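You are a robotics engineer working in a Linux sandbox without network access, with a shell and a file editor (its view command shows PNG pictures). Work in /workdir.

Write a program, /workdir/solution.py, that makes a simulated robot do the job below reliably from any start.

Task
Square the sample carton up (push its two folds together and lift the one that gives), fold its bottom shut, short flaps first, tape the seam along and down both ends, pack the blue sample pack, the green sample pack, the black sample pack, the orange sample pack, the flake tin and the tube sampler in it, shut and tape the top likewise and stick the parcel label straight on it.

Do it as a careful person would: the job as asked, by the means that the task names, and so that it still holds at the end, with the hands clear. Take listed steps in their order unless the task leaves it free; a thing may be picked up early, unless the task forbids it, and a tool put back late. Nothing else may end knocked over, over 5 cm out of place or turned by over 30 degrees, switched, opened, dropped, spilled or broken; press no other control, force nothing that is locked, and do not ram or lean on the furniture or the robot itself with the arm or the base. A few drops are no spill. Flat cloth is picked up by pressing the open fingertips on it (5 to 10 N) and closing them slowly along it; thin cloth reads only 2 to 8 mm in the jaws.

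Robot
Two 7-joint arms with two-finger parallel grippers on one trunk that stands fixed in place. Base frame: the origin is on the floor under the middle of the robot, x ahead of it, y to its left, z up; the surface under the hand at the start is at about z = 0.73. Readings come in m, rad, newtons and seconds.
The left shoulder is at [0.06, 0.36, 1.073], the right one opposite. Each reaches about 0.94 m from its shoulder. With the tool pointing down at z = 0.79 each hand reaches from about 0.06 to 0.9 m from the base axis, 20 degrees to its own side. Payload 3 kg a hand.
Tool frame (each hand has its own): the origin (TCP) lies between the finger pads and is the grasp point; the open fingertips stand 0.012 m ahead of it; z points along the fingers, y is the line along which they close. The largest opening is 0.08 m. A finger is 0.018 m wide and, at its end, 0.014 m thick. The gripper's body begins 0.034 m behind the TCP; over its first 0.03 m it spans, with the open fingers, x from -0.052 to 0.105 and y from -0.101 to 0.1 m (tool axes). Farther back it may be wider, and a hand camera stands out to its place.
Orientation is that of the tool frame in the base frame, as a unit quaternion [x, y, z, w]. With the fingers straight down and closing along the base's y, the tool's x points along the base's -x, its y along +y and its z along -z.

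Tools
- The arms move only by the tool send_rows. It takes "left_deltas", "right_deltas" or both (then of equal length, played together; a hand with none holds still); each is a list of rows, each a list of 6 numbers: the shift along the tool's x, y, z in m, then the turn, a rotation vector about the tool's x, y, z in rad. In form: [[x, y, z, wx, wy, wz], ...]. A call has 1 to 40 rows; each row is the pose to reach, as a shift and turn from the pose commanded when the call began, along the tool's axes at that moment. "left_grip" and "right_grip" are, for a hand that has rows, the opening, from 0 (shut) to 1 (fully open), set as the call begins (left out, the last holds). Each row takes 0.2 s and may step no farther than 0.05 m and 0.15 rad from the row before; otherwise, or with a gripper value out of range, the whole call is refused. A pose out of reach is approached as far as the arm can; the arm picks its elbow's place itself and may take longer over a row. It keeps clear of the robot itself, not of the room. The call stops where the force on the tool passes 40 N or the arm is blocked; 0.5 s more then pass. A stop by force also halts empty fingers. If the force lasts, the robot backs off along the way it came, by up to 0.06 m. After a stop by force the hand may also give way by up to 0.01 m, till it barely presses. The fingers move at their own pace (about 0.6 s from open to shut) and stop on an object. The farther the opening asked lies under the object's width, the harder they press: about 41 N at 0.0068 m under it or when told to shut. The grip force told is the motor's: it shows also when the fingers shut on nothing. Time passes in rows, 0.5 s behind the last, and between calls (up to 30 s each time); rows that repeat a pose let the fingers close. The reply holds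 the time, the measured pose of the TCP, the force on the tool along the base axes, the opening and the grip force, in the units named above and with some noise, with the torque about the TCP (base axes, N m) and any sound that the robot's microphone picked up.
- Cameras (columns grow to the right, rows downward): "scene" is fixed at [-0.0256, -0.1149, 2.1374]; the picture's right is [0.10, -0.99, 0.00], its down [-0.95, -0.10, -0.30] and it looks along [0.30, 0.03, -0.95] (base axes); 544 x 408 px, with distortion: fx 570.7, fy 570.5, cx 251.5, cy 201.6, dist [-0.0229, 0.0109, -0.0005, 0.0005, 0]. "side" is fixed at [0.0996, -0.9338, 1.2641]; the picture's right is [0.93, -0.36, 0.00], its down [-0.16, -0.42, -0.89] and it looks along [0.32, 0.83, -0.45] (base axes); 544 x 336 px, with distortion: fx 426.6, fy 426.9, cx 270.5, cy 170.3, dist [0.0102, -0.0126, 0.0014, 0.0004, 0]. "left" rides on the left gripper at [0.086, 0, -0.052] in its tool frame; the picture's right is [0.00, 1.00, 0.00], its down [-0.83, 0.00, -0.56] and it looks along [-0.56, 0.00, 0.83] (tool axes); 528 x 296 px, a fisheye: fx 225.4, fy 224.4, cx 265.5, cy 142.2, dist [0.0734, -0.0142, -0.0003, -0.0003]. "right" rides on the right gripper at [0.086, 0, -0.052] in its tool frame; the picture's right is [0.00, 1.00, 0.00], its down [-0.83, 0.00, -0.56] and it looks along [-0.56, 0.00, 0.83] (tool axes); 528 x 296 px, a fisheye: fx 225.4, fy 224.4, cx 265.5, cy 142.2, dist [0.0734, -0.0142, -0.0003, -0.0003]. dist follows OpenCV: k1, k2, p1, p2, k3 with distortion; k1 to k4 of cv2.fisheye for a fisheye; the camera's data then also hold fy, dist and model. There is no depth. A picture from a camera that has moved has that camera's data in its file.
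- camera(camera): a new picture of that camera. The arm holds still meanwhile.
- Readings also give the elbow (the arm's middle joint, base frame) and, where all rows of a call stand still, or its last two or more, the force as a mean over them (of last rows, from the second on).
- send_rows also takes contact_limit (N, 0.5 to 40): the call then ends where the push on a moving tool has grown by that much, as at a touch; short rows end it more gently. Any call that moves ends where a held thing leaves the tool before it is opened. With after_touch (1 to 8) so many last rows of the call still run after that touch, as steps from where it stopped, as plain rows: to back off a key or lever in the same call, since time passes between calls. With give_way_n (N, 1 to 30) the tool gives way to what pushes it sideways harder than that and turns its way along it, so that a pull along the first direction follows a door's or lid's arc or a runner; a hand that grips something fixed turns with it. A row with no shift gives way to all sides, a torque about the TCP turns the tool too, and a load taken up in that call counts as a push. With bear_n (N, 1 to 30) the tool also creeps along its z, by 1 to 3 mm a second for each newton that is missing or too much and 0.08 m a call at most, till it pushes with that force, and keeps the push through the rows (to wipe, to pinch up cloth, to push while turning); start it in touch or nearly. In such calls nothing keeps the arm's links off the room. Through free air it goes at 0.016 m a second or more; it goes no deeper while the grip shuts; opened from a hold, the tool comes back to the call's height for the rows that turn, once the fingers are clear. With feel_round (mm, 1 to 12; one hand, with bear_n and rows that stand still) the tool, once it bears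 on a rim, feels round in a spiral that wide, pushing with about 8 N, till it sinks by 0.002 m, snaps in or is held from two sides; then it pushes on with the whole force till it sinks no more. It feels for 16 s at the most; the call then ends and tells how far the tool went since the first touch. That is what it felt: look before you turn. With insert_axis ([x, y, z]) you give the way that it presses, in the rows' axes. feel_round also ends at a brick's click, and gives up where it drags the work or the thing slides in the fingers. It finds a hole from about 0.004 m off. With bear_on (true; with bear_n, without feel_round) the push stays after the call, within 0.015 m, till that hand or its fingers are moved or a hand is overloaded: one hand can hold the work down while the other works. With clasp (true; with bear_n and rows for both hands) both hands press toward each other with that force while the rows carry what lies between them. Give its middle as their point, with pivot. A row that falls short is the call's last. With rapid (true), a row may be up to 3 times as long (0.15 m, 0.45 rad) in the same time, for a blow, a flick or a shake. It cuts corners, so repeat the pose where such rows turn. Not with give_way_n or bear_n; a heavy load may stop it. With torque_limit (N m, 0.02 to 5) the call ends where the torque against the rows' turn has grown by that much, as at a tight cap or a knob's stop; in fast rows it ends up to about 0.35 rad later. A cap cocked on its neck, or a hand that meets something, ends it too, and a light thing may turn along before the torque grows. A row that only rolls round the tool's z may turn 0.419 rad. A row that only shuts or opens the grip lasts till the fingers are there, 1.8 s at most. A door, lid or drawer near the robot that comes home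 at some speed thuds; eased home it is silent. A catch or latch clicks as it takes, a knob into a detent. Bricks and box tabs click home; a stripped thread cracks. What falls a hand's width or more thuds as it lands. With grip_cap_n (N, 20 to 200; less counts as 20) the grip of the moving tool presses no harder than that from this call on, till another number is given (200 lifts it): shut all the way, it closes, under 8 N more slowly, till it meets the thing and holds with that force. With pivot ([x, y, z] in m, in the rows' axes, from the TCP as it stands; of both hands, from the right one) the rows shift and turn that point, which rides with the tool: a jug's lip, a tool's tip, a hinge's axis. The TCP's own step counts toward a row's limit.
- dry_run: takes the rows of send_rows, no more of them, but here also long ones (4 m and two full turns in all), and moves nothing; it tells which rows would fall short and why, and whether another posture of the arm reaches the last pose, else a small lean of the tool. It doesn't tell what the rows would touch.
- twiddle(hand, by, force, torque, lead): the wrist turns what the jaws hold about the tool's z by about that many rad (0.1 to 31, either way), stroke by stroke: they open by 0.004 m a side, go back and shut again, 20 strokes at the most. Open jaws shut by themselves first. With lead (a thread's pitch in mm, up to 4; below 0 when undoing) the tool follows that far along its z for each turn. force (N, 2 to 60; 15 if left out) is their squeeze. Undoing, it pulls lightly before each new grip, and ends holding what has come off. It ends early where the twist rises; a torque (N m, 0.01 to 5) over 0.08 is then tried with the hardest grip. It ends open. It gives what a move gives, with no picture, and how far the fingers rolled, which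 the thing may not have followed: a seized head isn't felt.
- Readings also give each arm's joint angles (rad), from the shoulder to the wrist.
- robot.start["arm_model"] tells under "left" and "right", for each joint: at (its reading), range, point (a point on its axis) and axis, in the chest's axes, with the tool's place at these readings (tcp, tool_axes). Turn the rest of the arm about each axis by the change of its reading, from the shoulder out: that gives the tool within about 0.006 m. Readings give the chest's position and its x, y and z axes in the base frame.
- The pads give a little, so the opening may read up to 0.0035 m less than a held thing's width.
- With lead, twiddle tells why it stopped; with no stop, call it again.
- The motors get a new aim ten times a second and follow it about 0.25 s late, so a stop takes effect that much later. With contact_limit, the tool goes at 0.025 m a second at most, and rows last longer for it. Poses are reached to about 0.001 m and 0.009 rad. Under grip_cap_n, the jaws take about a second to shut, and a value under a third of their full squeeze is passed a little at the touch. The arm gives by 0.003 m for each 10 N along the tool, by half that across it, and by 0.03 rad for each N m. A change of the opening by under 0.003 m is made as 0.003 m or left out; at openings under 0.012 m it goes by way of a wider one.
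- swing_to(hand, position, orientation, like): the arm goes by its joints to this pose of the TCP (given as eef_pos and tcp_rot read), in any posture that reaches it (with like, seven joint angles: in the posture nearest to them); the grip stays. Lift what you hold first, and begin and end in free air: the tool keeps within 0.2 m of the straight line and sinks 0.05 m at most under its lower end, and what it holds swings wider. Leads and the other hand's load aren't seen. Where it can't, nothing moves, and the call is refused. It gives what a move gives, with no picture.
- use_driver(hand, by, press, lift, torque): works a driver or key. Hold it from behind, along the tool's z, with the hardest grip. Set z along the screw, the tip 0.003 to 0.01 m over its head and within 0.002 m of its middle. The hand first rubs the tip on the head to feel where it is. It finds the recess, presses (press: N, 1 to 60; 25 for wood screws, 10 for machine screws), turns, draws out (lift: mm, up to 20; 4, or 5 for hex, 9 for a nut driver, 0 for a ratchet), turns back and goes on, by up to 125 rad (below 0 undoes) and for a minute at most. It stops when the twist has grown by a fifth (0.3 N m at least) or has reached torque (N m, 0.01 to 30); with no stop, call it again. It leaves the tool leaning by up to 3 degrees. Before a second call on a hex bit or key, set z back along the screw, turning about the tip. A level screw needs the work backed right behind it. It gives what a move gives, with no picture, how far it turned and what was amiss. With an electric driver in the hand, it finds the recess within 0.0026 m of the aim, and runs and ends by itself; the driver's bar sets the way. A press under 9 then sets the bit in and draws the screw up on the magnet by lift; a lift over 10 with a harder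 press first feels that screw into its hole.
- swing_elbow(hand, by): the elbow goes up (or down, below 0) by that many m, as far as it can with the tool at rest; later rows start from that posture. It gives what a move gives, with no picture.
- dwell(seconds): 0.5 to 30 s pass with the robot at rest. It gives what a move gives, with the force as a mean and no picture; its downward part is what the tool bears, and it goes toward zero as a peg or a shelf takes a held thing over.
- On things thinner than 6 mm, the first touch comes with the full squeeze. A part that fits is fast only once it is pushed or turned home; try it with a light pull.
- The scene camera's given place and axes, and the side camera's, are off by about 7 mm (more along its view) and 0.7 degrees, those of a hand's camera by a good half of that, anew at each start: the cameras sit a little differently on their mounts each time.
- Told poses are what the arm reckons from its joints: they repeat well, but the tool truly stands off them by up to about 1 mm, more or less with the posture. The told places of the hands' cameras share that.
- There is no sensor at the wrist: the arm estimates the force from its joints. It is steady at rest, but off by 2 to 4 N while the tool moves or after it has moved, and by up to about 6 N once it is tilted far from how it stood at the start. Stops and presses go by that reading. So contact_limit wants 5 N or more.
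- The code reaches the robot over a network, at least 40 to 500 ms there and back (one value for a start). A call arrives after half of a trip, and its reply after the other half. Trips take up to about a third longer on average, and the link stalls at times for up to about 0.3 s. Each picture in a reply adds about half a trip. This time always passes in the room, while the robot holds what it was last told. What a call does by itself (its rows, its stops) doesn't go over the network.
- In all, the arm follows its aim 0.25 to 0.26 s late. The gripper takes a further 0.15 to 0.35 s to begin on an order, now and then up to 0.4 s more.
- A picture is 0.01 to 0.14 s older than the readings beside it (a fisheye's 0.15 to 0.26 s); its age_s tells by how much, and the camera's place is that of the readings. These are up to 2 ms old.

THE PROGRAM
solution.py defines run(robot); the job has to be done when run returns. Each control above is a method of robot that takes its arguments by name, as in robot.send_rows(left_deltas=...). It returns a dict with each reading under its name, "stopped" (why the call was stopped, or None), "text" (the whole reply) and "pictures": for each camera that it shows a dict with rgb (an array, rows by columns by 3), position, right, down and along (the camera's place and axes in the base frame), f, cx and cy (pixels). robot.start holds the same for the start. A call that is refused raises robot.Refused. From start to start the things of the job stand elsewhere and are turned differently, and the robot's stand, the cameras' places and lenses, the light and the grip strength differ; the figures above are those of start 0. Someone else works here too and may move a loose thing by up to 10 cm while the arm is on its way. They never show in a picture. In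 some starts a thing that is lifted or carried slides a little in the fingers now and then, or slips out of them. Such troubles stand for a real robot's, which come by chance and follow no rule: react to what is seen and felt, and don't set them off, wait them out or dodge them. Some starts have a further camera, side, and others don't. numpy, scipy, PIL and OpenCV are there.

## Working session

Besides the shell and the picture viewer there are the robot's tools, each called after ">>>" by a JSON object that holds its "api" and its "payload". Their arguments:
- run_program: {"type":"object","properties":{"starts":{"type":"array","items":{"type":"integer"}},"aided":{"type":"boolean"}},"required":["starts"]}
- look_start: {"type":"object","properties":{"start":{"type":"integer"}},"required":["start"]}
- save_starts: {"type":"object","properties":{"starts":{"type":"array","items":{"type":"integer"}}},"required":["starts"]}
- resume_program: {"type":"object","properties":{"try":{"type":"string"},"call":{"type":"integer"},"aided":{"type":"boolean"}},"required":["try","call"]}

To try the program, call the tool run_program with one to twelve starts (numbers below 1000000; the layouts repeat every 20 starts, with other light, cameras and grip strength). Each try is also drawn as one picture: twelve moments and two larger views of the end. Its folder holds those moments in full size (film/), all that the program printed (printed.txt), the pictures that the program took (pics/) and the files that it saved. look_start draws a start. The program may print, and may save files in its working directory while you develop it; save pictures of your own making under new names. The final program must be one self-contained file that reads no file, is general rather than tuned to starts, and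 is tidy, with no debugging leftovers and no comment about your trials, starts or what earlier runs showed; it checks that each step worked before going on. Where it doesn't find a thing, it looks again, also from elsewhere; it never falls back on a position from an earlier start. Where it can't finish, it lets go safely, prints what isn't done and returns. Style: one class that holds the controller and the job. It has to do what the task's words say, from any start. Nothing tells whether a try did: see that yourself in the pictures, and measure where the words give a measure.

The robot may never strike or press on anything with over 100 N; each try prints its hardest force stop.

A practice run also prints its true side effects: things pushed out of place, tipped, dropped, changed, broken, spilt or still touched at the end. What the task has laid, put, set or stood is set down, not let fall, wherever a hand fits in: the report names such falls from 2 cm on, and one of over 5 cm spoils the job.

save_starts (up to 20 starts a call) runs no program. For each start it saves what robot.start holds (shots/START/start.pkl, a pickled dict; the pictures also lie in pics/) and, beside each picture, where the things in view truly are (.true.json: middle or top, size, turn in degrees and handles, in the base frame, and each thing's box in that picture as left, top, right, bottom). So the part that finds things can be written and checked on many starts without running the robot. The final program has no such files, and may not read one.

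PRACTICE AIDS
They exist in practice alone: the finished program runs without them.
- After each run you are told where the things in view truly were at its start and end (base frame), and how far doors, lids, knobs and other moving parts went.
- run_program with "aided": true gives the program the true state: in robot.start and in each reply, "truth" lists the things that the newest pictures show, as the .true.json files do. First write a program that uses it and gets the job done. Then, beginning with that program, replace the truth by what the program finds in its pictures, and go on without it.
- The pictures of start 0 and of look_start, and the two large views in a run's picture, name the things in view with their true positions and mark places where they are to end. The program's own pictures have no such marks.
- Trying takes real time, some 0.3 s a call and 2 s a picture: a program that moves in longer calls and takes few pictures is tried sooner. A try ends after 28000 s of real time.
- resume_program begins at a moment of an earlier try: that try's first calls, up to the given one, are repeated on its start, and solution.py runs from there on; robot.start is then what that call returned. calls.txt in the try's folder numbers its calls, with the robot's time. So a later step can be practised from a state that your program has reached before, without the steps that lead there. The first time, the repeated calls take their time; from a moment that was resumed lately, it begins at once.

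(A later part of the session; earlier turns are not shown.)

```bash
cd /workdir && cat src/p1_move*
```

```text
class OutOfReach(RuntimeError):
    """An arm cannot take a pose."""


class Packer:
    """The controller of the two arms, and the job that they do."""

    def __init__(self, robot):
        self.robot = robot
        self.troubles = (RuntimeError, ValueError, robot.Refused)
        self.reading = dict(robot.start)
        self.aim = {hand: self.pose(hand) for hand in HANDS}
        chest, axes = np.array(robot.start['chest position']), np.array(robot.start['chest axes'])
        self.arms = {hand: dict(at=np.array(model['at']), range=np.array(model['range']),
                                point=chest + model['point'] @ axes, axis=unit(model['axis'] @ axes),
                                tcp=chest + model['tcp'] @ axes, tool=(model['tool_axes'] @ axes).T)
                     for hand, model in robot.start['arm_model'].items() if hand in HANDS}
        self.mount = {hand: np.zeros(6) for hand in HANDS}
        self.table_hue = {}
        self.things = {'table': level_block(0.6, 0, 0, TABLE - 0.1, (2, 3, 0.1))[None],
                       'stand': level_block(0, 0, 0, TABLE, (0.35, 1, 0.025))[None]}
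        self.places, self.goods, self.held = {}, {}, {}
        self.carton = self.former = self.views = self.wrist_roll = self.way_back = None
        self.seat, self.untaped, self.strength, self.sounds = SEAT, set(LEGS), 0, ''
        self.alarmed = self.gun_out = False
        self.stowed = set()

    # ------------------------------------------------------------------ readings

    def pose(self, hand):
        return vec(*self.reading[hand + '_eef_pos']), Rotation.from_quat(self.reading[hand + '_tcp_rot']).as_matrix()

    def force(self, hand):
        return vec(*self.reading[hand + '_ft_force'])

    def opening(self, hand):
        return self.reading[hand + '_opening']

    def joints(self, hand):
        return vec(*self.reading[hand + '_joint angles'])

    def call(self, control, **arguments):
        reply = getattr(self.robot, control)(**arguments)
        self.reading.update(reply)
        self.sounds += reply.get('text', '').partition('heard:')[2].partition('\n')[0]
        return reply

    # ------------------------------------------------------------------ planning

    def forward(self, hand, postures):
        """For each posture: the tool's place and axes, and a point on each joint's axis with that axis."""
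        arm = self.arms[hand]
        turn, shift, points, lines = np.tile(np.eye(3), (len(postures), 1, 1)), np.zeros((len(postures), 3)), [], []
        for point, axis, angle in zip(arm['point'], arm['axis'], (postures - arm['at']).T[..., None, None]):
            cross = np.cross(np.eye(3), axis)
            points.append(turn @ point + shift)
            lines.append(turn @ axis)
            turn = turn @ (np.eye(3) + np.sin(angle) * cross + (1 - np.cos(angle)) * (cross @ cross))
            shift = points[-1] - turn @ point
        return turn @ arm['tcp'] + shift, turn @ arm['tool'], np.stack(points, 1), np.stack(lines, 1)

    def solve(self, hand, places, axes, postures, lift):
        """The postures that the given ones pass into at these poses, with the elbows lifted or not, and whether they reach them."""
        low, high = self.arms[hand]['range'].T
        for remaining in range(30 if lift else 9, 0, -1):
            at, turned, points, lines = self.forward(hand, postures)
            miss = np.c_[places - at, 0.15 * np.cross(turned, axes, axis=1).sum(2)]
            if not lift and np.abs(miss).max() < 0.001:
                break
            slopes = np.concatenate([np.cross(lines, at[:, None] - points), 0.3 * lines], 2)
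            ease = -0.3 * ((2 * postures - low - high) / (high - low)) ** 7
            ease[:, :3] += np.cross(lines[:, :3], points[:, 3:4] - points[:, :3])[..., 2]
            ease *= lift and remaining > 3
            for _ in range(2):
                rest = miss[..., None] - slopes.transpose(0, 2, 1) @ ease[..., None]
                change = ease + (slopes @ np.linalg.solve(slopes.transpose(0, 2, 1) @ slopes + 1e-4 * np.eye(6), rest))[..., 0]
                stuck = np.where(change > 0, postures >= high, postures <= low)
                slopes[stuck] = 0
                if not stuck.any():
                    break
            postures = np.clip(postures + change / np.maximum(np.abs(change).max(1, keepdims=True) / 0.4, 1), low, high)
        return postures, (np.linalg.norm(miss, axis=1) < 0.002) & ((turned * axes).sum((1, 2)) > 2.9)

    def freedom(self, hand, postures):
        """How far from awkward the postures are: 0 at worst, 1 is plenty. Other joints make up for one at its end, but not for the elbow."""
        low, high = self.arms[hand]['range'].T
        _, _, upper_roll, elbow, _, wrist, _ = postures.T
        return np.minimum.reduce([np.clip(np.minimum(postures - low, high - postures).min(1) / 0.3, 0.3, 1), (high[3] - elbow) / 0.3,
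                                  (elbow - 0.65) / 0.3, (wrist + 0.1) / 0.5, (2.2 - np.abs(upper_roll)) / 0.8])

    def balls(self, hand, postures):
        """Middles of the balls that fill the hand and the arm; the last is the elbow."""
        at, turned, points, lines = self.forward(hand, postures)
        forearm = lines[:, 4] * np.sign(((points[:, 4] - points[:, 3]) * lines[:, 4]).sum(1, keepdims=True))
        links = [points[:, 5] - forearm * back - lines[:, 5] * inward * OUTWARD[hand][1] for back, inward, _ in ARM_BALLS]
        links += [points[:, 2] * 0.6 + points[:, 1] * 0.4, points[:, 3]]
        return np.concatenate([at[:, None] + HAND_BALLS[:, :3] @ turned.transpose(0, 2, 1), np.stack(links, 1)], 1)

    def radii(self, hand, laden=False):
        return LADEN if hand == 'right' and (laden or self.held.get(hand) == 'gun') else BARE

    def clearance(self, points):
        """How far each point is from the nearest of the things that stand around."""
        return distances(points, np.concatenate(list(self.things.values())))

    def rate(self, hand, ways, seeds, laden):
        """For each pose of each way of a hand, begun from the best of the seeds: the room left, the posture and the balls."""
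        postures, rooms, tracks = [np.tile(seeds, (len(ways), 1))], [], []
        for poses in zip(*ways):
            places, axes = (np.repeat(part, len(seeds), 0) for part in zip(*poses))
            posture, reached = self.solve(hand, places, axes, postures[-1], seeds is SEEDS and not tracks)
            postures.append(posture)
            tracks.append(self.balls(hand, posture))
            gaps = self.clearance(tracks[-1])
            gaps[:, :3] = np.minimum(gaps[:, :3], np.linalg.norm((tracks[-1][:, :3] - SHOULDERS[hand])[..., :2], axis=2) - SHOULDER_GIRTH)
            gap = (gaps - self.radii(hand, laden)).min(1)
            rooms.append(np.minimum.reduce([np.where(reached, self.freedom(hand, posture), -2), gap / 0.03 + 0.3,
                                            (tracks[-1][:, -1, 2] - 1.05) / 0.1]))
        effort = np.abs(postures[1] - self.joints(hand)).sum(1)
        best = (np.min(rooms, 0) - 0.01 * effort).reshape(len(ways), -1).argmax(1) + np.arange(len(ways)) * len(seeds)
        return [np.array(each)[:, best] for each in (rooms, postures[1:], tracks)]

    def rate_plans(self, plans, starts=None, alone=False, laden=False):
        """The room that each pose of each plan leaves to joints' ends, things and the other arm, and the postures.

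        A plan is a way for one hand or both. It begins near the postures given by starts(hand), or else in the best ones.
        """
        rooms, postures = [], {}
        tracks = {hand: self.balls(hand, self.joints(hand)[None])[None] for hand in HANDS}
        for hand in plans[0]:
            seeds = starts(hand)[None] if starts else SEEDS
            room, postures[hand], tracks[hand] = self.rate(hand, [plan[hand] for plan in plans], seeds, laden)
            rooms.append(room)
        if not alone or len(postures) == 2:
            reach = self.radii('right', laden) + BARE[:, None]
            rooms.append([(np.linalg.norm(left[:, :, None] - right[:, None], axis=3) - reach).min((1, 2)) / 0.03 + 0.3
                          for left, right in zip(*np.broadcast_arrays(tracks['left'], tracks['right']))])
        return np.min(rooms, 0), postures

    def least_rooms(self, plans, **options):
        """The least room that each plan leaves. An idle hand is taken to go aside, unless it holds something."""
        room = np.zeros(len(plans))
        for hands in {frozenset(plan) for plan in plans}:
            alike = [index for index, plan in enumerate(plans) if set(plan) == hands]
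            room[alike] = self.rate_plans([plans[index] for index in alike], alone=hands >= set(self.held), **options)[0].min(0)
        return room

    def rank(self, build, variants, enough=0.8, least=-0.5, **options):
        """The few variants whose plans leave most room; of those that leave enough, the first ones."""
        variants = list(variants)
        room = np.full(len(variants), -2.0)
        for first in range(0, len(variants), 32):
            if room.max() < enough:
                room[first:first + 32] = self.least_rooms([build(*variant) for variant in variants[first:first + 32]], **options)
        if room.max(initial=-2) < least:
            raise OutOfReach('it is out of reach')
        order = np.argsort(0.1 * np.linspace(0, 1, len(room)) - np.minimum(room, enough))[:4]
        self.note('rank', variants[order[0]], room[order])
        return [variants[index] for index in order if room[index] >= min(0.4, room[order[0]])]

    # ------------------------------------------------------------------ moving

    def move(self, plan, grip=None, step=0.045, turn=0.14, rest=0, **options):
        """Take one hand or both through their poses. Tells whether a touch ended it."""
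        rows = filled({hand: [self.aim[hand], *way, *way[-1:] * rest] for hand, way in plan.items()}, step, turn)
        grips = grip if isinstance(grip, dict) else dict.fromkeys(plan, grip)
        options.update({hand + '_grip': float(width / 0.08) for hand, width in grips.items() if width is not None})
        while any(rows.values()):
            for hand, way in portion(rows, 0, 40).items():
                place, axes = self.aim[hand]
                options[hand + '_deltas'] = [np.r_[(p - place) @ axes, rotvec(axes.T @ a)].tolist() for p, a in way]
            reply = self.call('send_rows', **options)
            stopped, short = reply['stopped'] or '', re.search(r'out of reach.*?row (\d+)', reply['text'])
            done, missed = int(short[1]) if short else 40, 0
            for hand, way in portion(rows, 0, done).items():
                self.aim[hand] = self.pose(hand) if short or stopped or 'bear_n' in options else way[-1]
                missed = max(missed, np.linalg.norm(self.aim[hand][0] - way[-1][0]), 0.12 * np.linalg.norm(self.aim[hand][1] - way[-1][1]))
            if 'contact_limit' in options and 'the force on the tool' in stopped:
                return True
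            self.held = {hand: thing for hand, thing in self.held.items() if f'({hand} hand): the held thing left' not in reply['text']}
            if stopped:
                raise RuntimeError(stopped)
            if short and missed > 0.012:
                raise OutOfReach('a pose was out of reach')
            rows = filled({hand: [self.aim[hand], *way[done:]] for hand, way in rows.items()}, 0.049, 0.149)
        return False

    def shift(self, hand, by, **options):
        return self.move({hand: [shifted(self.aim[hand], by)]}, **options)

    def squeeze(self, hand, width):
        self.move({hand: [self.aim[hand]]}, grip=width, rest=5)
        self.strength = max(self.strength, self.reading[hand + '_grip_force'])
        return self.opening(hand)

    def release(self, hand, width):
        self.held.pop(hand, None)
        self.squeeze(hand, width)

    def bear(self, hand, force, within=0.022):
        """Press down with this force, on what must lie so near, and go on doing so."""
        start, axes = self.aim[hand]
        self.move({hand: [(start, axes)]}, rest=11, bear_n=force, bear_on=True, insert_axis=(-axes[2]).tolist())
        if np.linalg.norm(self.aim[hand][0] - start) > within:
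            raise RuntimeError('the carton was not under the hand')

    def carry(self, plan, **options):
        """Go through a plan with the carton in the hands. After a trouble, take it back to where the plan began."""
        try:
            self.move(portion(plan, 1), **options)
        except self.troubles:
            place, axes = self.aim['right' if 'right' in plan else 'left']
            apart = [np.linalg.norm(p - place) + 0.1 * np.linalg.norm(a - axes) for p, a in plan.get('right') or plan['left']]
            self.move({hand: way[max(np.argmin(apart) - 1, 0)::-1] for hand, way in plan.items()}, **options)
            raise

    def swing(self, plan):
        """One hand after the other goes by its joints into the best posture for a plan, over its start if it can, and then there."""
        for hand, best in self.rate_plans([plan], alone=True)[1].items():
            place, axes = plan[hand][0]
            ends = [vec(*place[:2], max(place[2], CLEAR - sunk)) + aside
                    for sunk in (-0.06, 0, 0.07, 0.14) for aside in (OUTWARD[hand] * 0.1, *BOWS / 2)]
            ways = [{hand: [(point, axes) for point in np.linspace(place, end, 7)]} for end in ends]
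            rooms, postures = self.rate_plans(ways, lambda _: best[0, 0])
            self.rise(hand)
            for pick in np.argsort(0.005 * np.arange(len(ends)) - np.minimum(rooms[1:].min(0), 0.3) - np.minimum(rooms[-1], 0.5))[:6]:
                with suppress(self.robot.Refused):
                    self.call('swing_to', hand=hand, position=ends[pick].tolist(), like=postures[hand][-1, pick].tolist(),
                              orientation=Rotation.from_matrix(axes).as_quat().tolist())
                    break
            else:
                raise RuntimeError('the arm found no way')
            self.aim[hand] = self.pose(hand)
            self.move({hand: plan[hand][:1]})

    def lift_elbows(self, hands):
        """Elbows drift aside as the arms move; the plans count on their being up."""
        for hand in hands:
            now, (place, axes) = self.joints(hand)[None], self.pose(hand)
            best = self.solve(hand, place[None], axes[None], now, True)[0]
            if abs(best - now)[0, 2] > 0.25:
                self.note('elbow', now, best)
                self.call('swing_elbow', hand=hand, by=0.004 + float(np.ptp(self.balls(hand, np.r_[now, best])[:, -1, 2])))
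                self.note('elbow', self.joints(hand))

    def glide(self, plan, grip=None, spare=0.1):
        """Go to where a plan begins, straight or in a bow, if the way there and the plan leave nearly the room that they can."""
        self.lift_elbows(plan)
        straight = filled({hand: [self.aim[hand], way[0]] for hand, way in plan.items()}, 0.04, 0.13)
        count = max(map(len, straight.values()))
        bends = np.sin(np.linspace(0, np.pi, count + 1))
        routes = [{hand: [shifted(pose, bow * bend) for pose, bend in zip([self.aim[hand], *way], bends)]
                   for hand, way in straight.items()} for bow in BOWS]
        rooms = self.rate_plans([joined(route, filled(plan, 0.2, 0.5)) for route in routes], self.joints)[0]
        there = rooms[1:count + 1].min(0)
        good = ((there >= np.clip(rooms[[0, count]].min(0), -0.5, 0.4) - spare)
                & (rooms[count:].min(0) >= min(0.4, self.rate_plans([plan], alone=True)[0].min()) - spare))
        if good.any():
            self.move(portion(routes[np.where(good, np.minimum(there, 0.4) - 0.01 * np.arange(len(BOWS)), -9).argmax()], 1), grip)
            self.lift_elbows(plan)
            self.aim.update({hand: self.pose(hand) for hand in plan})
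        return good.any()

    def rise(self, hand):
        """Lift a hand clear of all things. One that gets stuck well over the table has to swing from there."""
        height = CLEAR - self.aim[hand][0][2]
        way = raised(hand, self.aim[hand], *np.linspace(0, height, 4))
        try:
            if height > 0.02 and not self.glide({hand: way[-1:]}):
                self.move({hand: way})
        except OutOfReach:
            if self.aim[hand][0][2] < TABLE + 0.14:
                raise

    def park(self, hand):
        home = {hand: [(vec(0.42, 0, 1.1) + OUTWARD[hand] * 0.5, frame(-Z, -X))]}
        if np.linalg.norm(self.aim[hand][0] - home[hand][0][0]) > 0.02:
            self.rise(hand)
            if not self.glide(home):
                self.swing(home)

    def approach(self, plan, grip=None, others=()):
        """Bring the hands through free air to where a plan begins, or one of the others if that spares a swing. Gives that plan."""
        for hand in set(HANDS) - {*plan, *self.held}:
            self.park(hand)
        for spare, choice in product((0.1, 0.35) if set(plan) & set(self.held) else (0.1,), (plan, *others)):
            if set(choice) == set(plan) and self.glide(choice, grip, spare):
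                return choice
        for hand in list(plan)[1:]:
            self.park(hand)
        self.swing(plan)
        self.move(portion(plan, 0, 1), grip)
        return plan

    def begin(self, build, variants, grip=None, **options):
        """Bring the hands to the start of one of the best variants of a plan. Gives that plan."""
        best, *others = (build(*variant) for variant in self.rank(build, variants, **options))
        return self.approach(best, grip, others)
```

```bash
cd /workdir && sed -n 36,54p src/p0b_ways.py; cat src/p2_see.py src/p3_find.py
```

```text
    top = at_tips(root + along * (aheads[-1] - 0.125) + Z * (WIDTH + 2 * CARD + 0.003), apart @ lean(-along, 15, -along))
    ways = pushing + [shifted(pushing[-1], Z * -0.047), shifted(pushing[-1], Z * 0.09 + along * 0.06)], standing + [top, shifted(top, -along * 0.09 - Z * 0.045)]
    return {hand: raised(hand, way[0], 0.095) + way for hand, way in zip((pusher, OTHER[pusher]), ways)}


def beside(rim, out, points, aside=0):
    """A hand at one side of the carton: its tips' distance from the middle, their height over the rim, its lean."""
    return [at_tips(rim + out * reach + Z * height, spin(out, aside) @ lean(out, tilt, out)) for reach, height, tilt in points]


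def astride(rim, out, points, apart=0):
    """Both hands at facing sides. Where one is behind the other, they lean apart by up to so many degrees."""
    return {hand: beside(rim, out * side, points, -apart * out[0]) for hand, side in zip(HANDS, (1, -1))}


def spreading(half):
    """Points that bend a flap outward from within, and the one to leave by."""
    steps = ((-0.025, 0.11), (-0.025, 0.062), (0.01, 0.055), (0.035, 0.04), (0.05, 0.02), (0.055, 0), (0.05, -0.01))
    return [(half + reach, height, 20) for reach, height in steps], [(half + 0.05, 0.13, 20)]
    # ------------------------------------------------------------------ seeing

    def read_picture(self, name, picture):
        """A picture with its colours told from the table top's, and a mask of what is free to see."""
        rgb = cv2.GaussianBlur(picture['rgb'].astype(np.float32), (0, 0), 0.6)
        log = np.log(rgb + 8)
        hue = np.dstack([log[..., 0] - log[..., 1], log[..., 2] - log[..., 1]])
        rows, columns = np.indices(hue.shape[:2])
        free = np.ones(hue.shape[:2], bool)
        if name in HANDS:
            aside, below = np.abs(columns - picture['cx']), rows - picture['cy']
            fingers = (below > 0.26 * picture['f']) & (aside > (self.opening(name) - 0.01) * 4.8 * picture['f'])
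            if self.reading[name + '_grip_force'] > 1.5 and self.opening(name) > 0.04:
                fingers |= (below > -0.2 * picture['f']) & (aside < 0.42 * picture['f'])
            free = ~fingers & (np.hypot(aside, below) < 1.12 * picture['f'])
        green = free & (np.abs(hue - (-0.16, -0.11)) < (0.11, 0.13)).all(2) & (rgb[..., 1] > 45)
        if green.mean() > 0.06 or name not in self.table_hue:
            self.table_hue[name] = np.median(hue[green], 0) if green.any() else vec(-0.16, -0.11)
        level = np.median(rgb[..., 1][green]) if green.any() else 110
        return dict(picture, name=name, free=free, hue=(hue - self.table_hue[name]).astype(np.float32),
                    light=log[..., 1] - np.float32(np.log(level + 8)))

    def camera_pose(self, view, mount=None):
        """A camera's place and axes, put right by what is known of how it sits on its mount."""
        mount = self.mount.get(view['name'], np.zeros(6)) if mount is None else mount
        axes = np.column_stack([view['right'], view['down'], view['along']])
        return view['position'] + axes @ mount[:3], axes @ Rotation.from_rotvec(mount[3:]).as_matrix()

    def project(self, view, points, mount=None):
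        eye, axes = self.camera_pose(view, mount)
        x, y, z = np.moveaxis((points - eye) @ axes, -1, 0)
        k = view['dist']
        if view.get('model') == 'fisheye':
            radius = np.hypot(x, y) + 1e-12
            angle = np.minimum(np.arctan2(radius, z), 1.5)
            scale = angle * np.polyval([*k[3::-1], 1], angle ** 2) / radius
        else:
            z = np.maximum(z, 0.01)
            scale = np.polyval([k[1], k[0], 1], (x * x + y * y) / z ** 2) / z
        return np.stack([view['cx'] + view['f'] * x * scale, view['cy'] + view['fy'] * y * scale], -1)

    @staticmethod
    def sample(image, pixels):
        flat = pixels.reshape(-1, pixels.shape[-2], 2).astype(np.float32)
        values = cv2.remap(image.astype(np.float32), flat, None, cv2.INTER_LINEAR)
        return values.reshape(pixels.shape[:-1] + image.shape[2:])

    def values_at(self, views, measure, points):
        """A measure of the pictures at points in the room, and whether any picture shows them."""
        total = seen = 0
        for view in views:
            pixels = self.project(view, points)
            free = self.sample(view['free'], pixels) > 0.99
            total, seen = total + free * self.sample(measure(view), pixels), seen + free
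        return total / np.maximum(seen, 1), seen > 0

    @staticmethod
    def hued(view, hue, spread):
        return np.exp(-((view['hue'] - np.float32(hue)) ** 2).sum(2) / (2 * spread ** 2))

    def brown(self, view):
        """1 on card, wood and all that is redder, 0 on the table top."""
        return np.clip(view['hue'] @ vec(*CARD_HUE) / (vec(*CARD_HUE) ** 2).sum(), 0, 1.2)

    def search(self, views, measure, height, size, around, reach, yaws, step=0.003, rim=0.012, taken=()):
        """The place and turn at which a level rectangle holds most of a measure, and its rim least, away from places taken."""
        span = np.arange(0, reach + np.hypot(*size[:2]) / 2 + rim, step)
        span = np.r_[-span[:0:-1], span]
        grid = np.stack(np.broadcast_arrays(around[0] + span, around[1] + span[:, None], height), -1)
        values, seen = self.values_at(views, measure, grid)
        layers = np.dstack([values * seen, seen]).astype(np.float32)
        inner = tuple(2 * int(s / step / 2) + 1 for s in size[:2])
        outer = tuple(n + 2 * int(round(rim / step)) for n in inner)
        middle, best = len(span) // 2, (-np.inf, None)
        for yaw in yaws:
            turned = cv2.warpAffine(layers, cv2.getRotationMatrix2D((middle, middle), yaw, 1), layers.shape[:2])
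            inside = cv2.boxFilter(turned, -1, inner, normalize=False)
            border = cv2.boxFilter(turned, -1, outer, normalize=False) - inside
            score = inside[..., 0] / np.prod(inner) - border[..., 0] / np.maximum(border[..., 1], 1)
            score[np.hypot(span, span[:, None]) > reach] = -np.inf
            places = around[:2] + heading(yaw)[:2] * span[:, None] + heading(yaw + 90)[:2] * span[:, None, None]
            for place in taken:
                score[np.linalg.norm(places - place[:2], axis=2) < 0.04] = -np.inf
            if score.max() > best[0]:
                best = (score.max(), vec(*places.reshape(-1, 2)[score.argmax()], yaw))
        return best

    def outline_points(self, view, blocks, mount, spacing):
        """Points on the blocks' outline in a view: block, place in it, pixel, and the way out there."""
        owners, places, runs = [], [], []
        for owner, halves in enumerate(blocks[:, 4]):
            for axis in np.flatnonzero(halves > spacing / 2):
                count = int(2 * halves[axis] / spacing)
                edge = [(t, a, b) for t in (2 * np.arange(count) + 1) / count - 1 for a in (-1, 1) for b in (-1, 1)]
                places.append(np.roll(edge, axis, 1))
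                owners += [owner] * len(edge)
                runs += [blocks[owner, 1 + axis]] * len(edge)
        owners, places, runs = np.array(owners), np.vstack(places), np.array(runs)
        points = self.block_points(blocks, owners, places)
        eye = self.camera_pose(view, mount)[0]
        aside = np.cross(unit(points - eye), runs)
        slanted = np.linalg.norm(aside, axis=1) > 0.3
        aside = unit(aside + 1e-9)
        one, other = (meets(eye, points + aside * gap - eye, blocks) for gap in (0.0002, -0.0002))
        aside *= np.where(one, -1, 1)[:, None]
        keep = slanted & (one != other) & ~meets(eye, points + aside * 0.007 - eye, blocks)
        pixels, ahead, beside = (self.project(view, (points + shift)[keep], mount)
                                 for shift in (0, runs * 0.001, aside * 0.001))
        out = unit(ahead - pixels + 1e-12) @ [[0, 1], [-1, 0]]
        out *= np.sign(((beside - pixels) * out).sum(1, keepdims=True))
        return owners[keep], places[keep], pixels, out

    @staticmethod
    def block_points(blocks, owners, places):
        return blocks[owners, 0] + np.einsum('ni,nij->nj', places * blocks[owners, 4], blocks[owners, 1:4])

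    def edge_offsets(self, view, image, pixels, out, reach):
        """How far out from each pixel the image steps down, how high the step is, and if it can be seen."""
        offsets = np.arange(-reach - 2, reach + 2.01, 0.5)
        lines = pixels[:, None] + offsets[:, None] * out[:, None]
        sideways = (out @ [[0, 1], [-1, 0]])[:, None]
        profile, bright = (np.mean([self.sample(layer, lines + sideways * s) for s in (-1.2, 0, 1.2)], 0)
                           for layer in (image, np.exp(view['light'])))
        free = self.sample(view['free'], lines).min(1) > 0.99
        steps, sharp = (sum(line[:, 4 - k:-4 - k] - line[:, 4 + k:len(offsets) - 4 + k] for k in (1, 2, 3, 4)) / 4
                        for line in (profile, profile * bright))
        offsets = offsets[4:-4]
        peak = (steps * np.exp(-(offsets / reach) ** 2 / 2)).argmax(1)
        near = np.abs(offsets - offsets[peak, None]) < 1.6
        # Hue alone puts an edge too far toward its darker side; weighted by brightness it does not.
        weights = near * (np.maximum(sharp - 0.6 * (sharp * near).max(1, keepdims=True), 0) + 1e-6)
        return weights @ offsets / weights.sum(1), (steps * near).max(1), free

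    def fit(self, views, measure, shape, start, spread, reaches=(8, 5, 3, 2), spacing=0.008, calibrate=False):
        """Fit the outline of shape(*values) to the edges of a measure of the pictures.

        Gives the values, and the share of the outline in view that lies on such an edge.
        With calibrate, the cameras' seats on their mounts are fitted too.
        """
        names = sorted({view['name'] for view in views})
        count = len(start)
        prior = np.concatenate([start] + [np.zeros(6) if calibrate else self.mount[name] for name in names])
        spread = np.r_[spread, [0.003, 0.003, 0.007, 0.006, 0.006, 0.006] * len(names) * calibrate]
        values, images, share = prior.copy(), [measure(view) for view in views], 0

        def mount(view, trial):
            return trial[count:].reshape(-1, 6)[names.index(view['name'])]

        for reach in reaches:
            blocks, found, shown = shape(*values[:count]), [], 0
            for view, image in zip(views, images):
                owners, places, pixels, out = self.outline_points(view, blocks, mount(view, values), spacing)
                if len(owners):
                    offsets, heights, free = self.edge_offsets(view, image, pixels, out, reach)
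                    good = free & (heights > 0.2)
                    shown += free.sum()
                    found.append((view, owners[good], places[good], (pixels + offsets[:, None] * out)[good], out[good]))
            if sum(len(entry[1]) for entry in found) < 6:
                return values[:count], 0

            def misses(trial):
                blocks = shape(*trial[:count])
                return np.concatenate([((self.project(view, self.block_points(blocks, owners, places), mount(view, trial))
                                         - edge) * out).sum(1) for view, owners, places, edge, out in found])

            miss = misses(values)
            nudges = np.eye(len(spread), len(values)) * spread[:, None] * 0.01
            slopes = np.column_stack([misses(values + nudge) - miss for nudge in nudges]) * 100
            away, change = (values - prior)[:len(spread)] / spread, np.zeros(len(spread))
            for width in np.geomspace(reach, max(reach / 5, 0.5), 6):
                weighted = slopes.T / (1 + ((miss + slopes @ change) / width) ** 2) ** 2
                change = -np.linalg.solve(weighted @ slopes + np.eye(len(spread)), weighted @ miss + away)
            values[:len(spread)] += change * spread
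            share = (np.abs(miss + slopes @ change) < 1.2).sum() / max(shown, 1)
        if calibrate:
            self.mount.update(zip(names, values[count:].reshape(-1, 6)))
        return values[:count], share


    def seek(self, views, measure, shape, start, reach, turns, step=0.01):
        """Shift and turn shape(x, y, yaw, ...) to where a measure is highest within its outline and lowest without."""
        span = np.arange(-reach, reach + 1e-6, step)
        shifts = np.array([(x, y, 0) for x in span for y in span if np.hypot(x, y) <= reach + 1e-6])
        scores = np.zeros((len(turns), len(shifts)))
        for view, (row, turn) in product(views, enumerate(turns)):
            blocks = shape(*start[:2], start[2] + turn, *start[3:])
            owners, places, _, out = self.outline_points(view, blocks, None, 0.025)
            if len(owners):
                pixels = self.project(view, self.block_points(blocks, owners, places) + shifts[:, None])
                for gap in (-6, -2.5, 2.5, 6):
                    free = self.sample(view['free'], pixels + out * gap) * self.sample(view['free'], pixels - out * gap)
                    scores[row] -= np.sign(gap) * (free * self.sample(measure(view), pixels + out * gap)).mean(1)
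        row, column = np.unravel_index(scores.argmax(), scores.shape)
        return start + np.r_[shifts[column, :2], turns[row], np.zeros(len(start) - 3)]

    # ------------------------------------------------------------------ finding things

    @staticmethod
    def painted(view, *paints):
        """1 where the nearest of the known colours is one of these."""
        if 'paints' not in view:
            apart = (np.dstack([view['hue'], view['light']])[:, :, None] - np.float32([*PAINTS.values()])) * (1, 1, 0.25)
            nearness = np.exp(-(apart ** 2).sum(3) / 0.03) + 1e-30
            view['paints'] = dict(zip(PAINTS, np.moveaxis(nearness / nearness.sum(2, keepdims=True), 2, 0)))
        return sum(view['paints'][paint] for paint in set(paints))

    def foreign(self, view):
        """1 on whatever has neither the table top's colour nor that of wood and card."""
        return 1 - np.maximum(self.hued(view, CARD_HUE, 0.13), self.hued(view, (0, 0), 0.07))

    def red(self, view):
        return np.clip((view['hue'][..., 0] - 0.45) / 0.3, 0, 1) * np.clip((view['hue'][..., 1] + 0.35) / 0.2, 0, 1)

    def white(self, view):
        return np.clip(view['light'] / 0.4, 0, 1.2) * self.hued(view, WHITE_HUE, 0.2)

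    def picture(self, hand):
        return self.read_picture(hand, self.call('camera', camera=hand)['pictures'][hand])

    def look(self, targets, azimuths, tilt, distance):
        """Views of a target for each hand that has one, from the first side that is well within reach (mirrored for the right hand)."""
        def build(azimuth):
            return {hand: [viewpoint(target, azimuth * OUTWARD[hand][1], tilt, distance)] for hand, target in targets.items()}

        self.begin(build, zip(azimuths), 0.08)
        return [self.picture(hand) for hand in targets]

    def find_flat_carton(self, views, around, reach):
        """Middle of the lower long wall and the turn toward the fold that gives, perhaps the wrong way round, or None."""
        size = (LENGTH + WIDTH + CARD, WALL + 2 * FLAP)
        score, (x, y, yaw) = self.search(views, self.brown, TABLE + 0.008, size, around, reach, range(0, 180, 3), 0.005, 0.015)
        return self.by_slit(views, vec(*(vec(x, y, 0) - heading(yaw) * WIDTH / 2)[:2], yaw, 2)) if score > 0.45 else None

    def by_slit(self, views, lying):
        """The flat carton the right way round: the slit between its upper flaps lies nearer to the fold that stays."""
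        middle = vec(*lying[:2], TABLE + 0.008) + heading(lying[2]) * WIDTH / 2
        slits = np.array([[[middle + spin(Z, lying[2] + turn) @ (along, across, 0) for across in np.r_[-0.12:-0.06:0.005, 0.06:0.12:0.005]]
                           for along in np.arange(-0.05, -0.02, 0.001)] for turn in (0, 180)])
        light = self.values_at(views, lambda view: view['light'], slits)[0].mean(2)
        return slid(lying, 0, 0, 180 * (light.min(1) - np.median(light, 1)).argmin())

    def find_board(self, views, around):
        def covered(view):
            return 1 - self.hued(view, (0, 0), 0.1)

        guess = self.search(views, covered, TABLE + BOARD[2], BOARD, around, 0.15, range(0, 180, 3), 0.005, 0.015)[1]
        return self.fit(views, covered, flat_blocks(TABLE, BOARD), guess, (0.005, 0.005, 3), (5, 3, 2))[0]

    def find_goods(self, views, item, around, reach, foot=None):
        """Place and turn of one of the goods and the height that it lies at, or None. With a foot, it has to be in the carton.

        Down there it is harder to make out, and green in the shade looks like the table top.
        """
        name, size, paint, least, _ = item
        sure, paints = 0.7 if foot and name in self.stowed else 1, (paint, 'table') if foot and paint == 'green' else (paint,)

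        def looks(view):
            return self.painted(view, *paints, 'white') + self.painted(view, *paints) * 0.15 / least * (paint != 'white')

        taken = [place for other, place in self.goods.items() if other != name and place is not None]
        score, guess = self.search(views, looks, (foot or TABLE + BOARD[2]) + size[2], size, around, reach, range(0, 180, 5),
                                   rim=0.009, taken=taken)
        on_board, in_carton = (meets(vec(*guess[:2], 1), -Z[None], flat_blocks(TABLE, outline)(*middle[:3]))[0]
                               for outline, middle in ((BOARD, self.places['board']), ((LENGTH, WIDTH, WALL), self.carton)))
        if in_carton != bool(foot):
            return None
        foot = foot or TABLE + BOARD[2] * on_board
        place, share = self.fit(views, self.foreign, flat_blocks(foot, size), guess, (0.005, 0.005, 4), (4, 3, 2), 0.005)
        top = vec(*place[:2], foot + size[2]) + np.array(list(product(*np.outer(size[:2], np.linspace(-0.45, 0.45, 12)), [0]))) @ spin(Z, -place[2])
        marked = self.values_at(views, lambda view: self.painted(view, *paints), top)[0].mean()
        self.note(name, place, score, share, marked)
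        return np.r_[place, foot] if score > 0.58 * sure and share > 0.45 * sure and marked > least * sure else None

    def find_gun(self, views, around, reach):
        """Place of the red disc on the tape gun's roll and the gun's turn, or None."""
        score, guess = self.search(views, self.red, GUN_LEVEL + 0.023, (0.055, 0.055), around, reach, (0,), rim=0.02)
        guess = self.seek(views, self.red, gun_blocks, guess, 0.005, range(-180, 180, 6), 0.005)
        place, share = self.fit(views, self.red, gun_blocks, guess, (0.01, 0.01, 5), (6, 4, 3, 2), 0.006)
        self.note('gun', place, score, share)
        return place if score > 0.4 and share > 0.4 else None

    def find_label(self, views, around, reach, height=FEEDER, yaw=0):
        """Place of the label's middle and its turn, or None."""
        score, guess = self.search(views, self.white, TABLE + height, LABEL, around, reach, yaw + np.arange(-45, 46, 3))
        place, share = self.fit(views, self.white, flat_blocks(TABLE + height, (*LABEL, 0.0004)), guess,
                                (0.005, 0.005, 4), (4, 3, 2), 0.005)
        self.note('label', place, score, share)
        return place if score > 0.4 and share > 0.4 else None

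    def find_leaflet(self, views, around):
        guess = self.seek(views, self.white, leaflet_blocks, vec(*around[:2], 0), 0.15, range(-20, 21, 4), 0.0125)
        return self.fit(views, self.white, leaflet_blocks, guess, (0.02, 0.02, 5), (6, 4, 3), 0.015)[0]

    def note(self, *items):
        pass
```

```bash
cd /workdir && cat src/p4_job.py
```

```text
    # ------------------------------------------------------------------ surveying

    def survey(self):
        """Find the flat carton, fit the hand cameras' seats on its outline, and find what stands around it."""
        for ahead in (0.47, 0.38, 0.58):
            self.approach({hand: [(vec(ahead, 0, 1.23) + OUTWARD[hand] * 0.22, lean(X, 15, -X))] for hand in HANDS}, 0.08)
            above = [self.picture(hand) for hand in HANDS]
            guess = self.find_flat_carton(above, vec(ahead + 0.08, -0.05), 0.3)
            if guess is None:
                continue
            middle = vec(*guess[:2], TABLE) + heading(guess[2]) * WIDTH / 2
            views = self.look({hand: middle + OUTWARD[hand] * 0.27 for hand in HANDS}, (180, 150, 120, 90), 0, 0.3)
            views += self.look(dict.fromkeys(HANDS, middle), (98, 125), 0, 0.42)
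            fit = partial(self.fit, views, self.brown, carton_shape, spread=(0.02, 0.02, 5, 0.01), reaches=(9, 6, 4, 3, 2, 2), calibrate=True)
            carton, share = fit(self.by_slit(views[2:], fit(guess)[0]))
            self.note('flat', carton, share, self.mount)
            self.places = {'board': self.find_board(above[:1] + views[:1], middle + Y * 0.3),
                           'gun': self.find_gun(views[1::2], middle - Y * 0.25, 0.2),
                           'label': self.find_label(above[1:] + views[1:2], middle - Y * 0.42, 0.2)}
            if share > 0.6 and all(place is not None for place in self.places.values()):
                self.places['leaflet'] = self.find_leaflet(above, vec(self.places['board'][0] + 0.225, middle[1] + 0.05))
                self.note(self.places)
                self.carton = self.former = carton
                return self.mark_things()

    def mark_things(self):
        """Put blocks round the things that the arms have to keep clear of."""
        label = self.places['label']
        self.things.update(board=flat_blocks(TABLE, (*BOARD[:2], 0.04))(*self.places['board']),
                           feeder=flat_blocks(TABLE, (0.14, 0.12, FEEDER))(*(label + heading(label[2]) * 0.02)),
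                           leaflet=leaflet_blocks(*self.places['leaflet'], 0.15))
        self.mark_gun()

    def mark_gun(self):
        gun = self.places['gun']
        roll = [level_block(*gun[:2], gun[2] + turn, TABLE, (0.102, 0.06, 0.055)) for turn in (0, 60, 120)]
        self.things['gun'] = np.array([*roll, level_block(*(gun - spin(Z, gun[2]) @ (0.04, 0.026, 0))[:2], gun[2], TABLE, (0.3, 0.04, 0.045))])

    def rate_places(self, stages, places, bar=-3, laden=False):
        """The room that the stages leave at each place. Places that come under the bar are not followed up."""
        plans, room, kept = [stages(place) for place in places], np.ones(len(places)), np.arange(len(places))
        while kept.size and (options := [next(plans[index], None) for index in kept])[0]:
            room[kept] = np.minimum(room[kept], self.least_rooms(sum(options, []), laden=laden).reshape(len(kept), -1).max(1))
            kept = kept[room[kept] > bar]
        return room

    def choose_place(self, rate, near, margin, best=None, most=-1):
        """The nearest place with a margin that is rated as having room enough, else the roomiest, if it beats the best so far.

        Where room is short, the places between those of the first grid are tried too.
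        """
        board, gun = self.places['board'], self.places['gun']
        grid = np.array([*product(board[0] + np.arange(-0.075, 0.08, 0.025), np.arange(board[1] - 0.21, gun[1] + 0.14, -0.025), range(-20, 95, 10))])
        grid = grid[np.argsort(np.linalg.norm(wrap(grid - near, 180) * (1, 1, 0.002), axis=1))]
        for shift, enough in ((0, 0.6), ((0.0125, 0.0125, 5), 0.25), ((0.0125, 0, 0), 0.15), ((0, 0.0125, 5), 0.15)):
            places = (grid + shift)[[margin(place) > 0 and self.clearance(placed(FOOTPRINT, place)).min() > 0.02 for place in grid + shift]]
            for first in range(0, len(places), 24):
                if most < enough:
                    room = np.minimum(rate(places[first:first + 24], most), 0.6)
                    if room.max() > most:
                        best, most = places[first + room.argmax()], room.max() + 0.02
        self.note('places', len(places), best, most)
        if best is None:
            raise OutOfReach('there is no room for the carton')
        return best

    def off_gun(self, place):
        """How far the carton at a place stays from where the hand comes down on the gun."""
        return placed(FOOTPRINT, place)[:, 1].min() - self.places['gun'][1] - (0.09 if 'gun home' in self.places else 0.115)

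    def off_goods(self, place):
        """How far its spread flaps stay from where the hand comes down on the goods."""
        return self.places['board'][1] - 0.165 - placed(WINGS, place)[:, 1].max()

    # ------------------------------------------------------------------ watching the carton

    def carton_axes(self):
        """The middle of the standing carton's rim, and the directions along and across its seam."""
        return axes_at(self.carton, self.carton[RIM])

    def expect(self, part, value):
        """The next moves are to change the carton so; the next look tells whether they did."""
        self.former, self.carton = self.carton, self.carton.copy()
        self.carton[part] = value

    def fit_carton(self, views, guess, turns=range(-24, 25, 6), loose=1):
        """Fit the carton where it is expected and, if it is loose and not there, wherever it may have been moved."""
        folds = (3, 10, 10, 10, 10, 1e-6) if len(guess) > RIM else (8 if guess[CORNER] > 5 else 0.01,)
        fit = partial(self.fit, views, self.brown, carton_shape, spread=np.r_[vec(0.01, 0.01, 4) * loose, folds], reaches=(10, 6, 4, 3, 2))
        fits = [fit(guess)]
        if fits[0][1] < 0.6 and loose == 1:
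            fits.append(fit(self.seek(views, self.brown, carton_shape, guess, 0.13, turns)))
        self.note('carton', *[part for pair in fits for part in pair])
        values, share = max(fits, key=itemgetter(1))
        if values[CORNER] < 5:
            values[CORNER] = 2
        return values, share

    def see_carton(self):
        """Look at the carton with the empty hands, and from other sides if it is not made out."""
        hands = [hand for hand in HANDS if hand not in self.held]
        for attempt in range(3):
            middle = carton_shape(*self.carton)[:, 0].mean(0)
            self.views = self.look(dict.fromkeys(hands, middle), (120, 90, 150, 60)[attempt:], 0, 0.38 + 0.03 * attempt)
            values, share = self.fit_carton(self.views, self.carton, range(-90, 90, 6))
            rivals = [self.former] * (self.former is not self.carton)
            if share < 0.7 and len(self.carton) < RIM:
                rivals += [np.r_[self.carton[:3], corner] for corner in range(10, 100, 20)]
            for guess in rivals:
                other, rival = self.fit_carton(self.views, guess)
                values, share = (other, rival) if rival > share + 0.05 else (values, share)
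            if share > 0.45:
                self.carton = self.former = values
                return
        raise RuntimeError('the carton was not found')

    def confirm_carton(self, hands):
        """Just before the hands come down: a look from where they are, in case the carton has been moved.

        From so near it is easily mistaken, so after an alarm the look from farther off has the last word.
        """
        self.views = [self.picture(hand) for hand in hands]
        values, share = self.fit_carton(self.views, self.carton, loose=0.03)
        if share < 0.7:
            other, rival = self.fit_carton(self.views, self.carton)
            if rival > max(0.5, share + 0.15):
                values, share = other, rival
        moved = np.linalg.norm(values[:2] - self.carton[:2]) > 0.012
        self.alarmed = moved and not self.alarmed
        if self.alarmed:
            self.expect(slice(3), values[:3])
            raise RuntimeError('the carton has been moved')
        return values if share > 0.6 and not moved else self.carton

    # ------------------------------------------------------------------ setting the carton up

    def make_room(self):
        """Slide the lying carton, if need be, till the hands fit in at both folds. Tells which hand pushes, and its tilt."""
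        def gap(lying, points):
            return self.clearance(placed(points, lying)).min()

        def best(places, enough, least):
            return self.rank(lambda *variant: {hand: way[:1] + way[2:-3:4] + way[-3:] for hand, way in squaring_plan(*variant).items()},
                             product(places, HANDS[::-1], (12, -12)), enough, least)[0]

        for least in (0.2, 0.2, 0, -0.3):
            if gap(self.carton, FINGER_ROOM[:9 if self.carton[CORNER] > 20 else None]) > 0.001:
                with suppress(OutOfReach):
                    return best([self.carton], 0.25, least)[1:]
            places = [slid(np.r_[self.carton[:3], 2], *slide) for slide in SLIDES]
            self.drag(best([place for place in places if gap(place, FLAT_ROOM) > 0.003], 0.5, -0.5)[0])
        raise RuntimeError('there is no room at the folds')

    def drag(self, goal):
        """Press the carton flat with both hands and slide it to the goal."""
        plan = self.begin(partial(drag_plan, self.carton, goal), zip(range(0, 360, 90)), 0.048)
        self.confirm_carton(HANDS)
        self.expect(slice(3), goal[:3])
        self.move(portion(plan, 1, 2), step=0.02)
        for hand in HANDS:
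            self.bear(hand, 8)
        self.move({hand: [shifted(pose, self.aim[hand][0] - way[1][0]) for pose in way[2:-1]] for hand, way in plan.items()},
                  step=0.006, turn=0.04, rest=1)
        self.move(portion(plan, -1), step=0.015)
        self.see_carton()

    def square_up(self):
        """Push the folds together, lift the one that gives, and bend the creases on till the carton stays square."""
        pusher, tilt = self.make_room()
        stop, along, plan = OTHER[pusher], heading(self.carton[2]), squaring_plan(self.carton, pusher, tilt)
        self.approach(plan, {pusher: 0, stop: 0.064})
        self.confirm_carton(HANDS)
        self.move(portion(plan, 1, 2), rest=1)
        if self.move(portion(plan, 2, 3), step=0.006, contact_limit=7):
            raise RuntimeError('something lies beside a fold')
        self.expect(CORNER, 40)
        self.move(portion(plan, 3, 4), step=0.004, rest=1)
        self.move(portion(plan, 4, -2), step=0.008)
        self.move({pusher: plan[pusher][-2:-1]}, step=0.002, contact_limit=18)
        self.bear(pusher, 24)
        top = plan[stop][-2]
        self.move({stop: [shifted(self.aim[stop], Z * height - along * 0.011) for height in (0.004, 0.03)]}, step=0.01)
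        self.move({stop: [shifted(top, Z * 0.03 - along * back) for back in (0.19, 0)]})
        self.move({stop: [shifted(top, Z * 0.003)]}, 0 if round(along[0]) else None, 0.006)
        self.bear(stop, 14)
        self.move({pusher: [shifted(self.aim[pusher], Z * 0.01 + along * 0.01), plan[pusher][-1]]})
        self.carton[:2] = (top[0] + along * 0.017)[:2]
        self.overbend(stop)

    def overbend(self, hand):
        """With the fingertips on the upper wall, bend the carton on as far as it goes, and let it spring back."""
        def pose(angle, lift):
            return shifted(start, upright @ (heading(angle) - heading(99)) * WIDTH + Z * lift)

        start, upright, eased = self.aim[hand], np.column_stack([heading(self.carton[2]), Z, 0 * Z]), 0.003
        self.expect(CORNER, 90)
        self.move({hand: [pose(106, 0.0015), pose(113, eased)]}, step=0.008)
        for angle in (121, 129, 138):
            eased += max(self.force(hand)[2] - 19, 0) * 0.0003
            self.move({hand: [pose(angle, eased)]}, step=0.008)
        self.call('dwell', seconds=10)
        self.move({hand: [pose(angle, eased + lift) for angle, lift in ((128, 0.001), (120, 0.002), (110, 0.004), (100, 0.007), (100, 0.057))]}, step=0.01)
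        self.see_carton()

    def stand_up(self):
        """Stand the squared carton on its top flaps, where its bottom flaps are within reach."""
        best = self.rank(lambda *pinch: portion(stand_up_plan(self.carton, self.carton, *pinch), 0, 5), PINCHES, 0.6)
        pinches = [(*pinch, flip) for pinch in best for flip in (180, 0)]
        goal = self.choose_place(partial(self.rate_places, partial(bottom_stages, self.carton, pinches)), vec(*self.carton[:2], 20), self.off_gun)
        (hand, way), = self.begin(partial(stand_up_plan, self.carton, goal), pinches, 0.032).items()
        self.confirm_carton([hand])
        self.move({hand: way[1:2]})
        self.move({hand: way[2:3]}, step=0.015, rest=1)
        if self.squeeze(hand, 0) < 0.001:
            raise RuntimeError('the flap was not caught')
        self.carton = vec(*goal, 90, 0, 0, 0, 0, HIGH_RIM)
        self.carry({hand: way[2:-1]}, step=0.025, turn=0.1)
        self.move({hand: way[-1:]}, step=0.008, rest=1)
        self.squeeze(hand, 0.032)
        self.shift(hand, -self.aim[hand][1][:, 2] * 0.05)
        self.see_carton()

    # ------------------------------------------------------------------ folding

    def work(self, works, seconds=0.5, angle=None, goal=None, slow=0.008):
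        """Both hands do one of the works astride the carton and stay so long. The flaps should then rest at the angle.

        With a goal, the hands slide the carton there before they leave.
        """
        places = [self.carton[:3].copy()] if goal is None else slide_places(self.carton, goal)
        build = partial(work_plan, self.carton[RIM], places)
        flaps, opening, points, leave = work = self.rank(build, product(works, (0, 180)), 0.3)[0][0] if works[1:] else works[0]
        plan = self.begin(partial(build, work), zip((0, 180)), opening)
        self.confirm_carton(HANDS)
        self.expect(flaps, angle or self.carton[flaps])
        for first, last, step in ((1, 2, 0.02), (2, 6, 0.008), (6, 8, slow), (8, None, 0.008)):
            self.move(portion(portion(plan, 0, len(points)), first, last), step=step)
        self.call('dwell', seconds=seconds)
        self.carton[:3] = places[-1]
        self.move(portion(plan, len(points), -len(leave)), step=0.008, turn=0.05, rest=1)
        self.move(portion(plan, -len(leave)), step=0.025)
        self.see_carton()

    def face_carton(self):
        """Count the carton's turn from the end that is now the far one. Tells whether the ends have changed places."""
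        swapped = abs(wrap(self.carton[2] - 40)) > 90
        self.carton[2] = wrap(self.carton[2] - 40, 180) + 40
        if swapped and len(self.untaped & ENDS) == 1:
            self.untaped ^= ENDS
        return swapped

    def slide_for(self, stages, holds, margin=lambda place: 1, laden=False):
        """Slide the standing carton by one of the holds to where the stages are within reach, unless it is about as well off here."""
        def slide(place):
            yield work_plans(self.carton[RIM], slide_places(here, place), *holds)

        def rate(places, bar):
            room = self.rate_places(stages, places, bar, laden)
            room[room > bar] = np.minimum(room[room > bar], self.rate_places(slide, places[room > bar]) + 0.2)
            return room

        for slides in range(4):
            self.face_carton()
            here = self.carton[:3].copy()
            room = self.rate_places(stages, [here], laden=laden)[0] + 0.15 * (1 + slides) if margin(here) > -0.015 else -1
            goal = self.choose_place(rate, here, margin, here, room)
            if goal is here and room > -0.5:
                return
            if goal is not here:
                self.work(holds, goal=goal)
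        raise RuntimeError('the carton did not come within reach')

    def bend_flaps(self, work, seconds, angle, slow=0.008):
        """Do a work on the flaps while the long ones are spread."""
        self.slide_for(partial(work_stages, self.carton[RIM], [work]), OPEN_HOLDS)
        self.work([work], seconds, angle, slow=slow)

    def spread_long_flaps(self):
        self.work([SPREAD_LONG], 1, -58)

    def spread_short_flaps(self):
        self.bend_flaps(SPREAD_SHORT, 1, -58)

    def fold_short_flaps(self):
        """Bend the short flaps of the empty carton in so far that they stay down."""
        self.bend_flaps(FOLD_SHORT, 10, 80)

    def fold_long_flaps(self):
        """Where the long flaps meet the edges of the short ones, these slip down only if they are given time."""
        self.bend_flaps(FOLD_LONG, 10, 45, 0.00035)

    def fold_top(self):
        """Fold the short flaps in, and hold them down on the goods while the long ones go over them."""
        self.things['board'] = flat_blocks(TABLE, BOARD)(*self.places['board'])
        if self.carton[SHORT].max() > 0:
            self.spread_long_flaps()
        self.slide_for(top_stages, OPEN_HOLDS)
        rim, along, across = self.carton_axes()
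        end, side, holder = self.rank(partial(folding_plan, rim, along, across), FOLDS)[0]
        self.approach(folding_plan(rim, along, across, end, side, holder), 0.048)
        self.confirm_carton(HANDS)
        plan = short_flap_plan(rim, along, end, holder)
        self.move(portion(plan, 1, 2), step=0.02)
        self.move(portion(plan, 2), step=0.008)
        self.carton[SHORT] = 55
        self.call('dwell', seconds=8)
        self.expect(LONG, 45)
        for hand, way, grip, step, force in long_flap_stages(rim, along, across, end, side, holder):
            self.move({hand: way}, grip, step)
            if force:
                self.bear(hand, force)
        self.call('dwell', seconds=10)
        self.move(astride(rim, across * side * OUTWARD[holder][1], FOLD_LONG[3]), step=0.02)
        self.see_carton()
```

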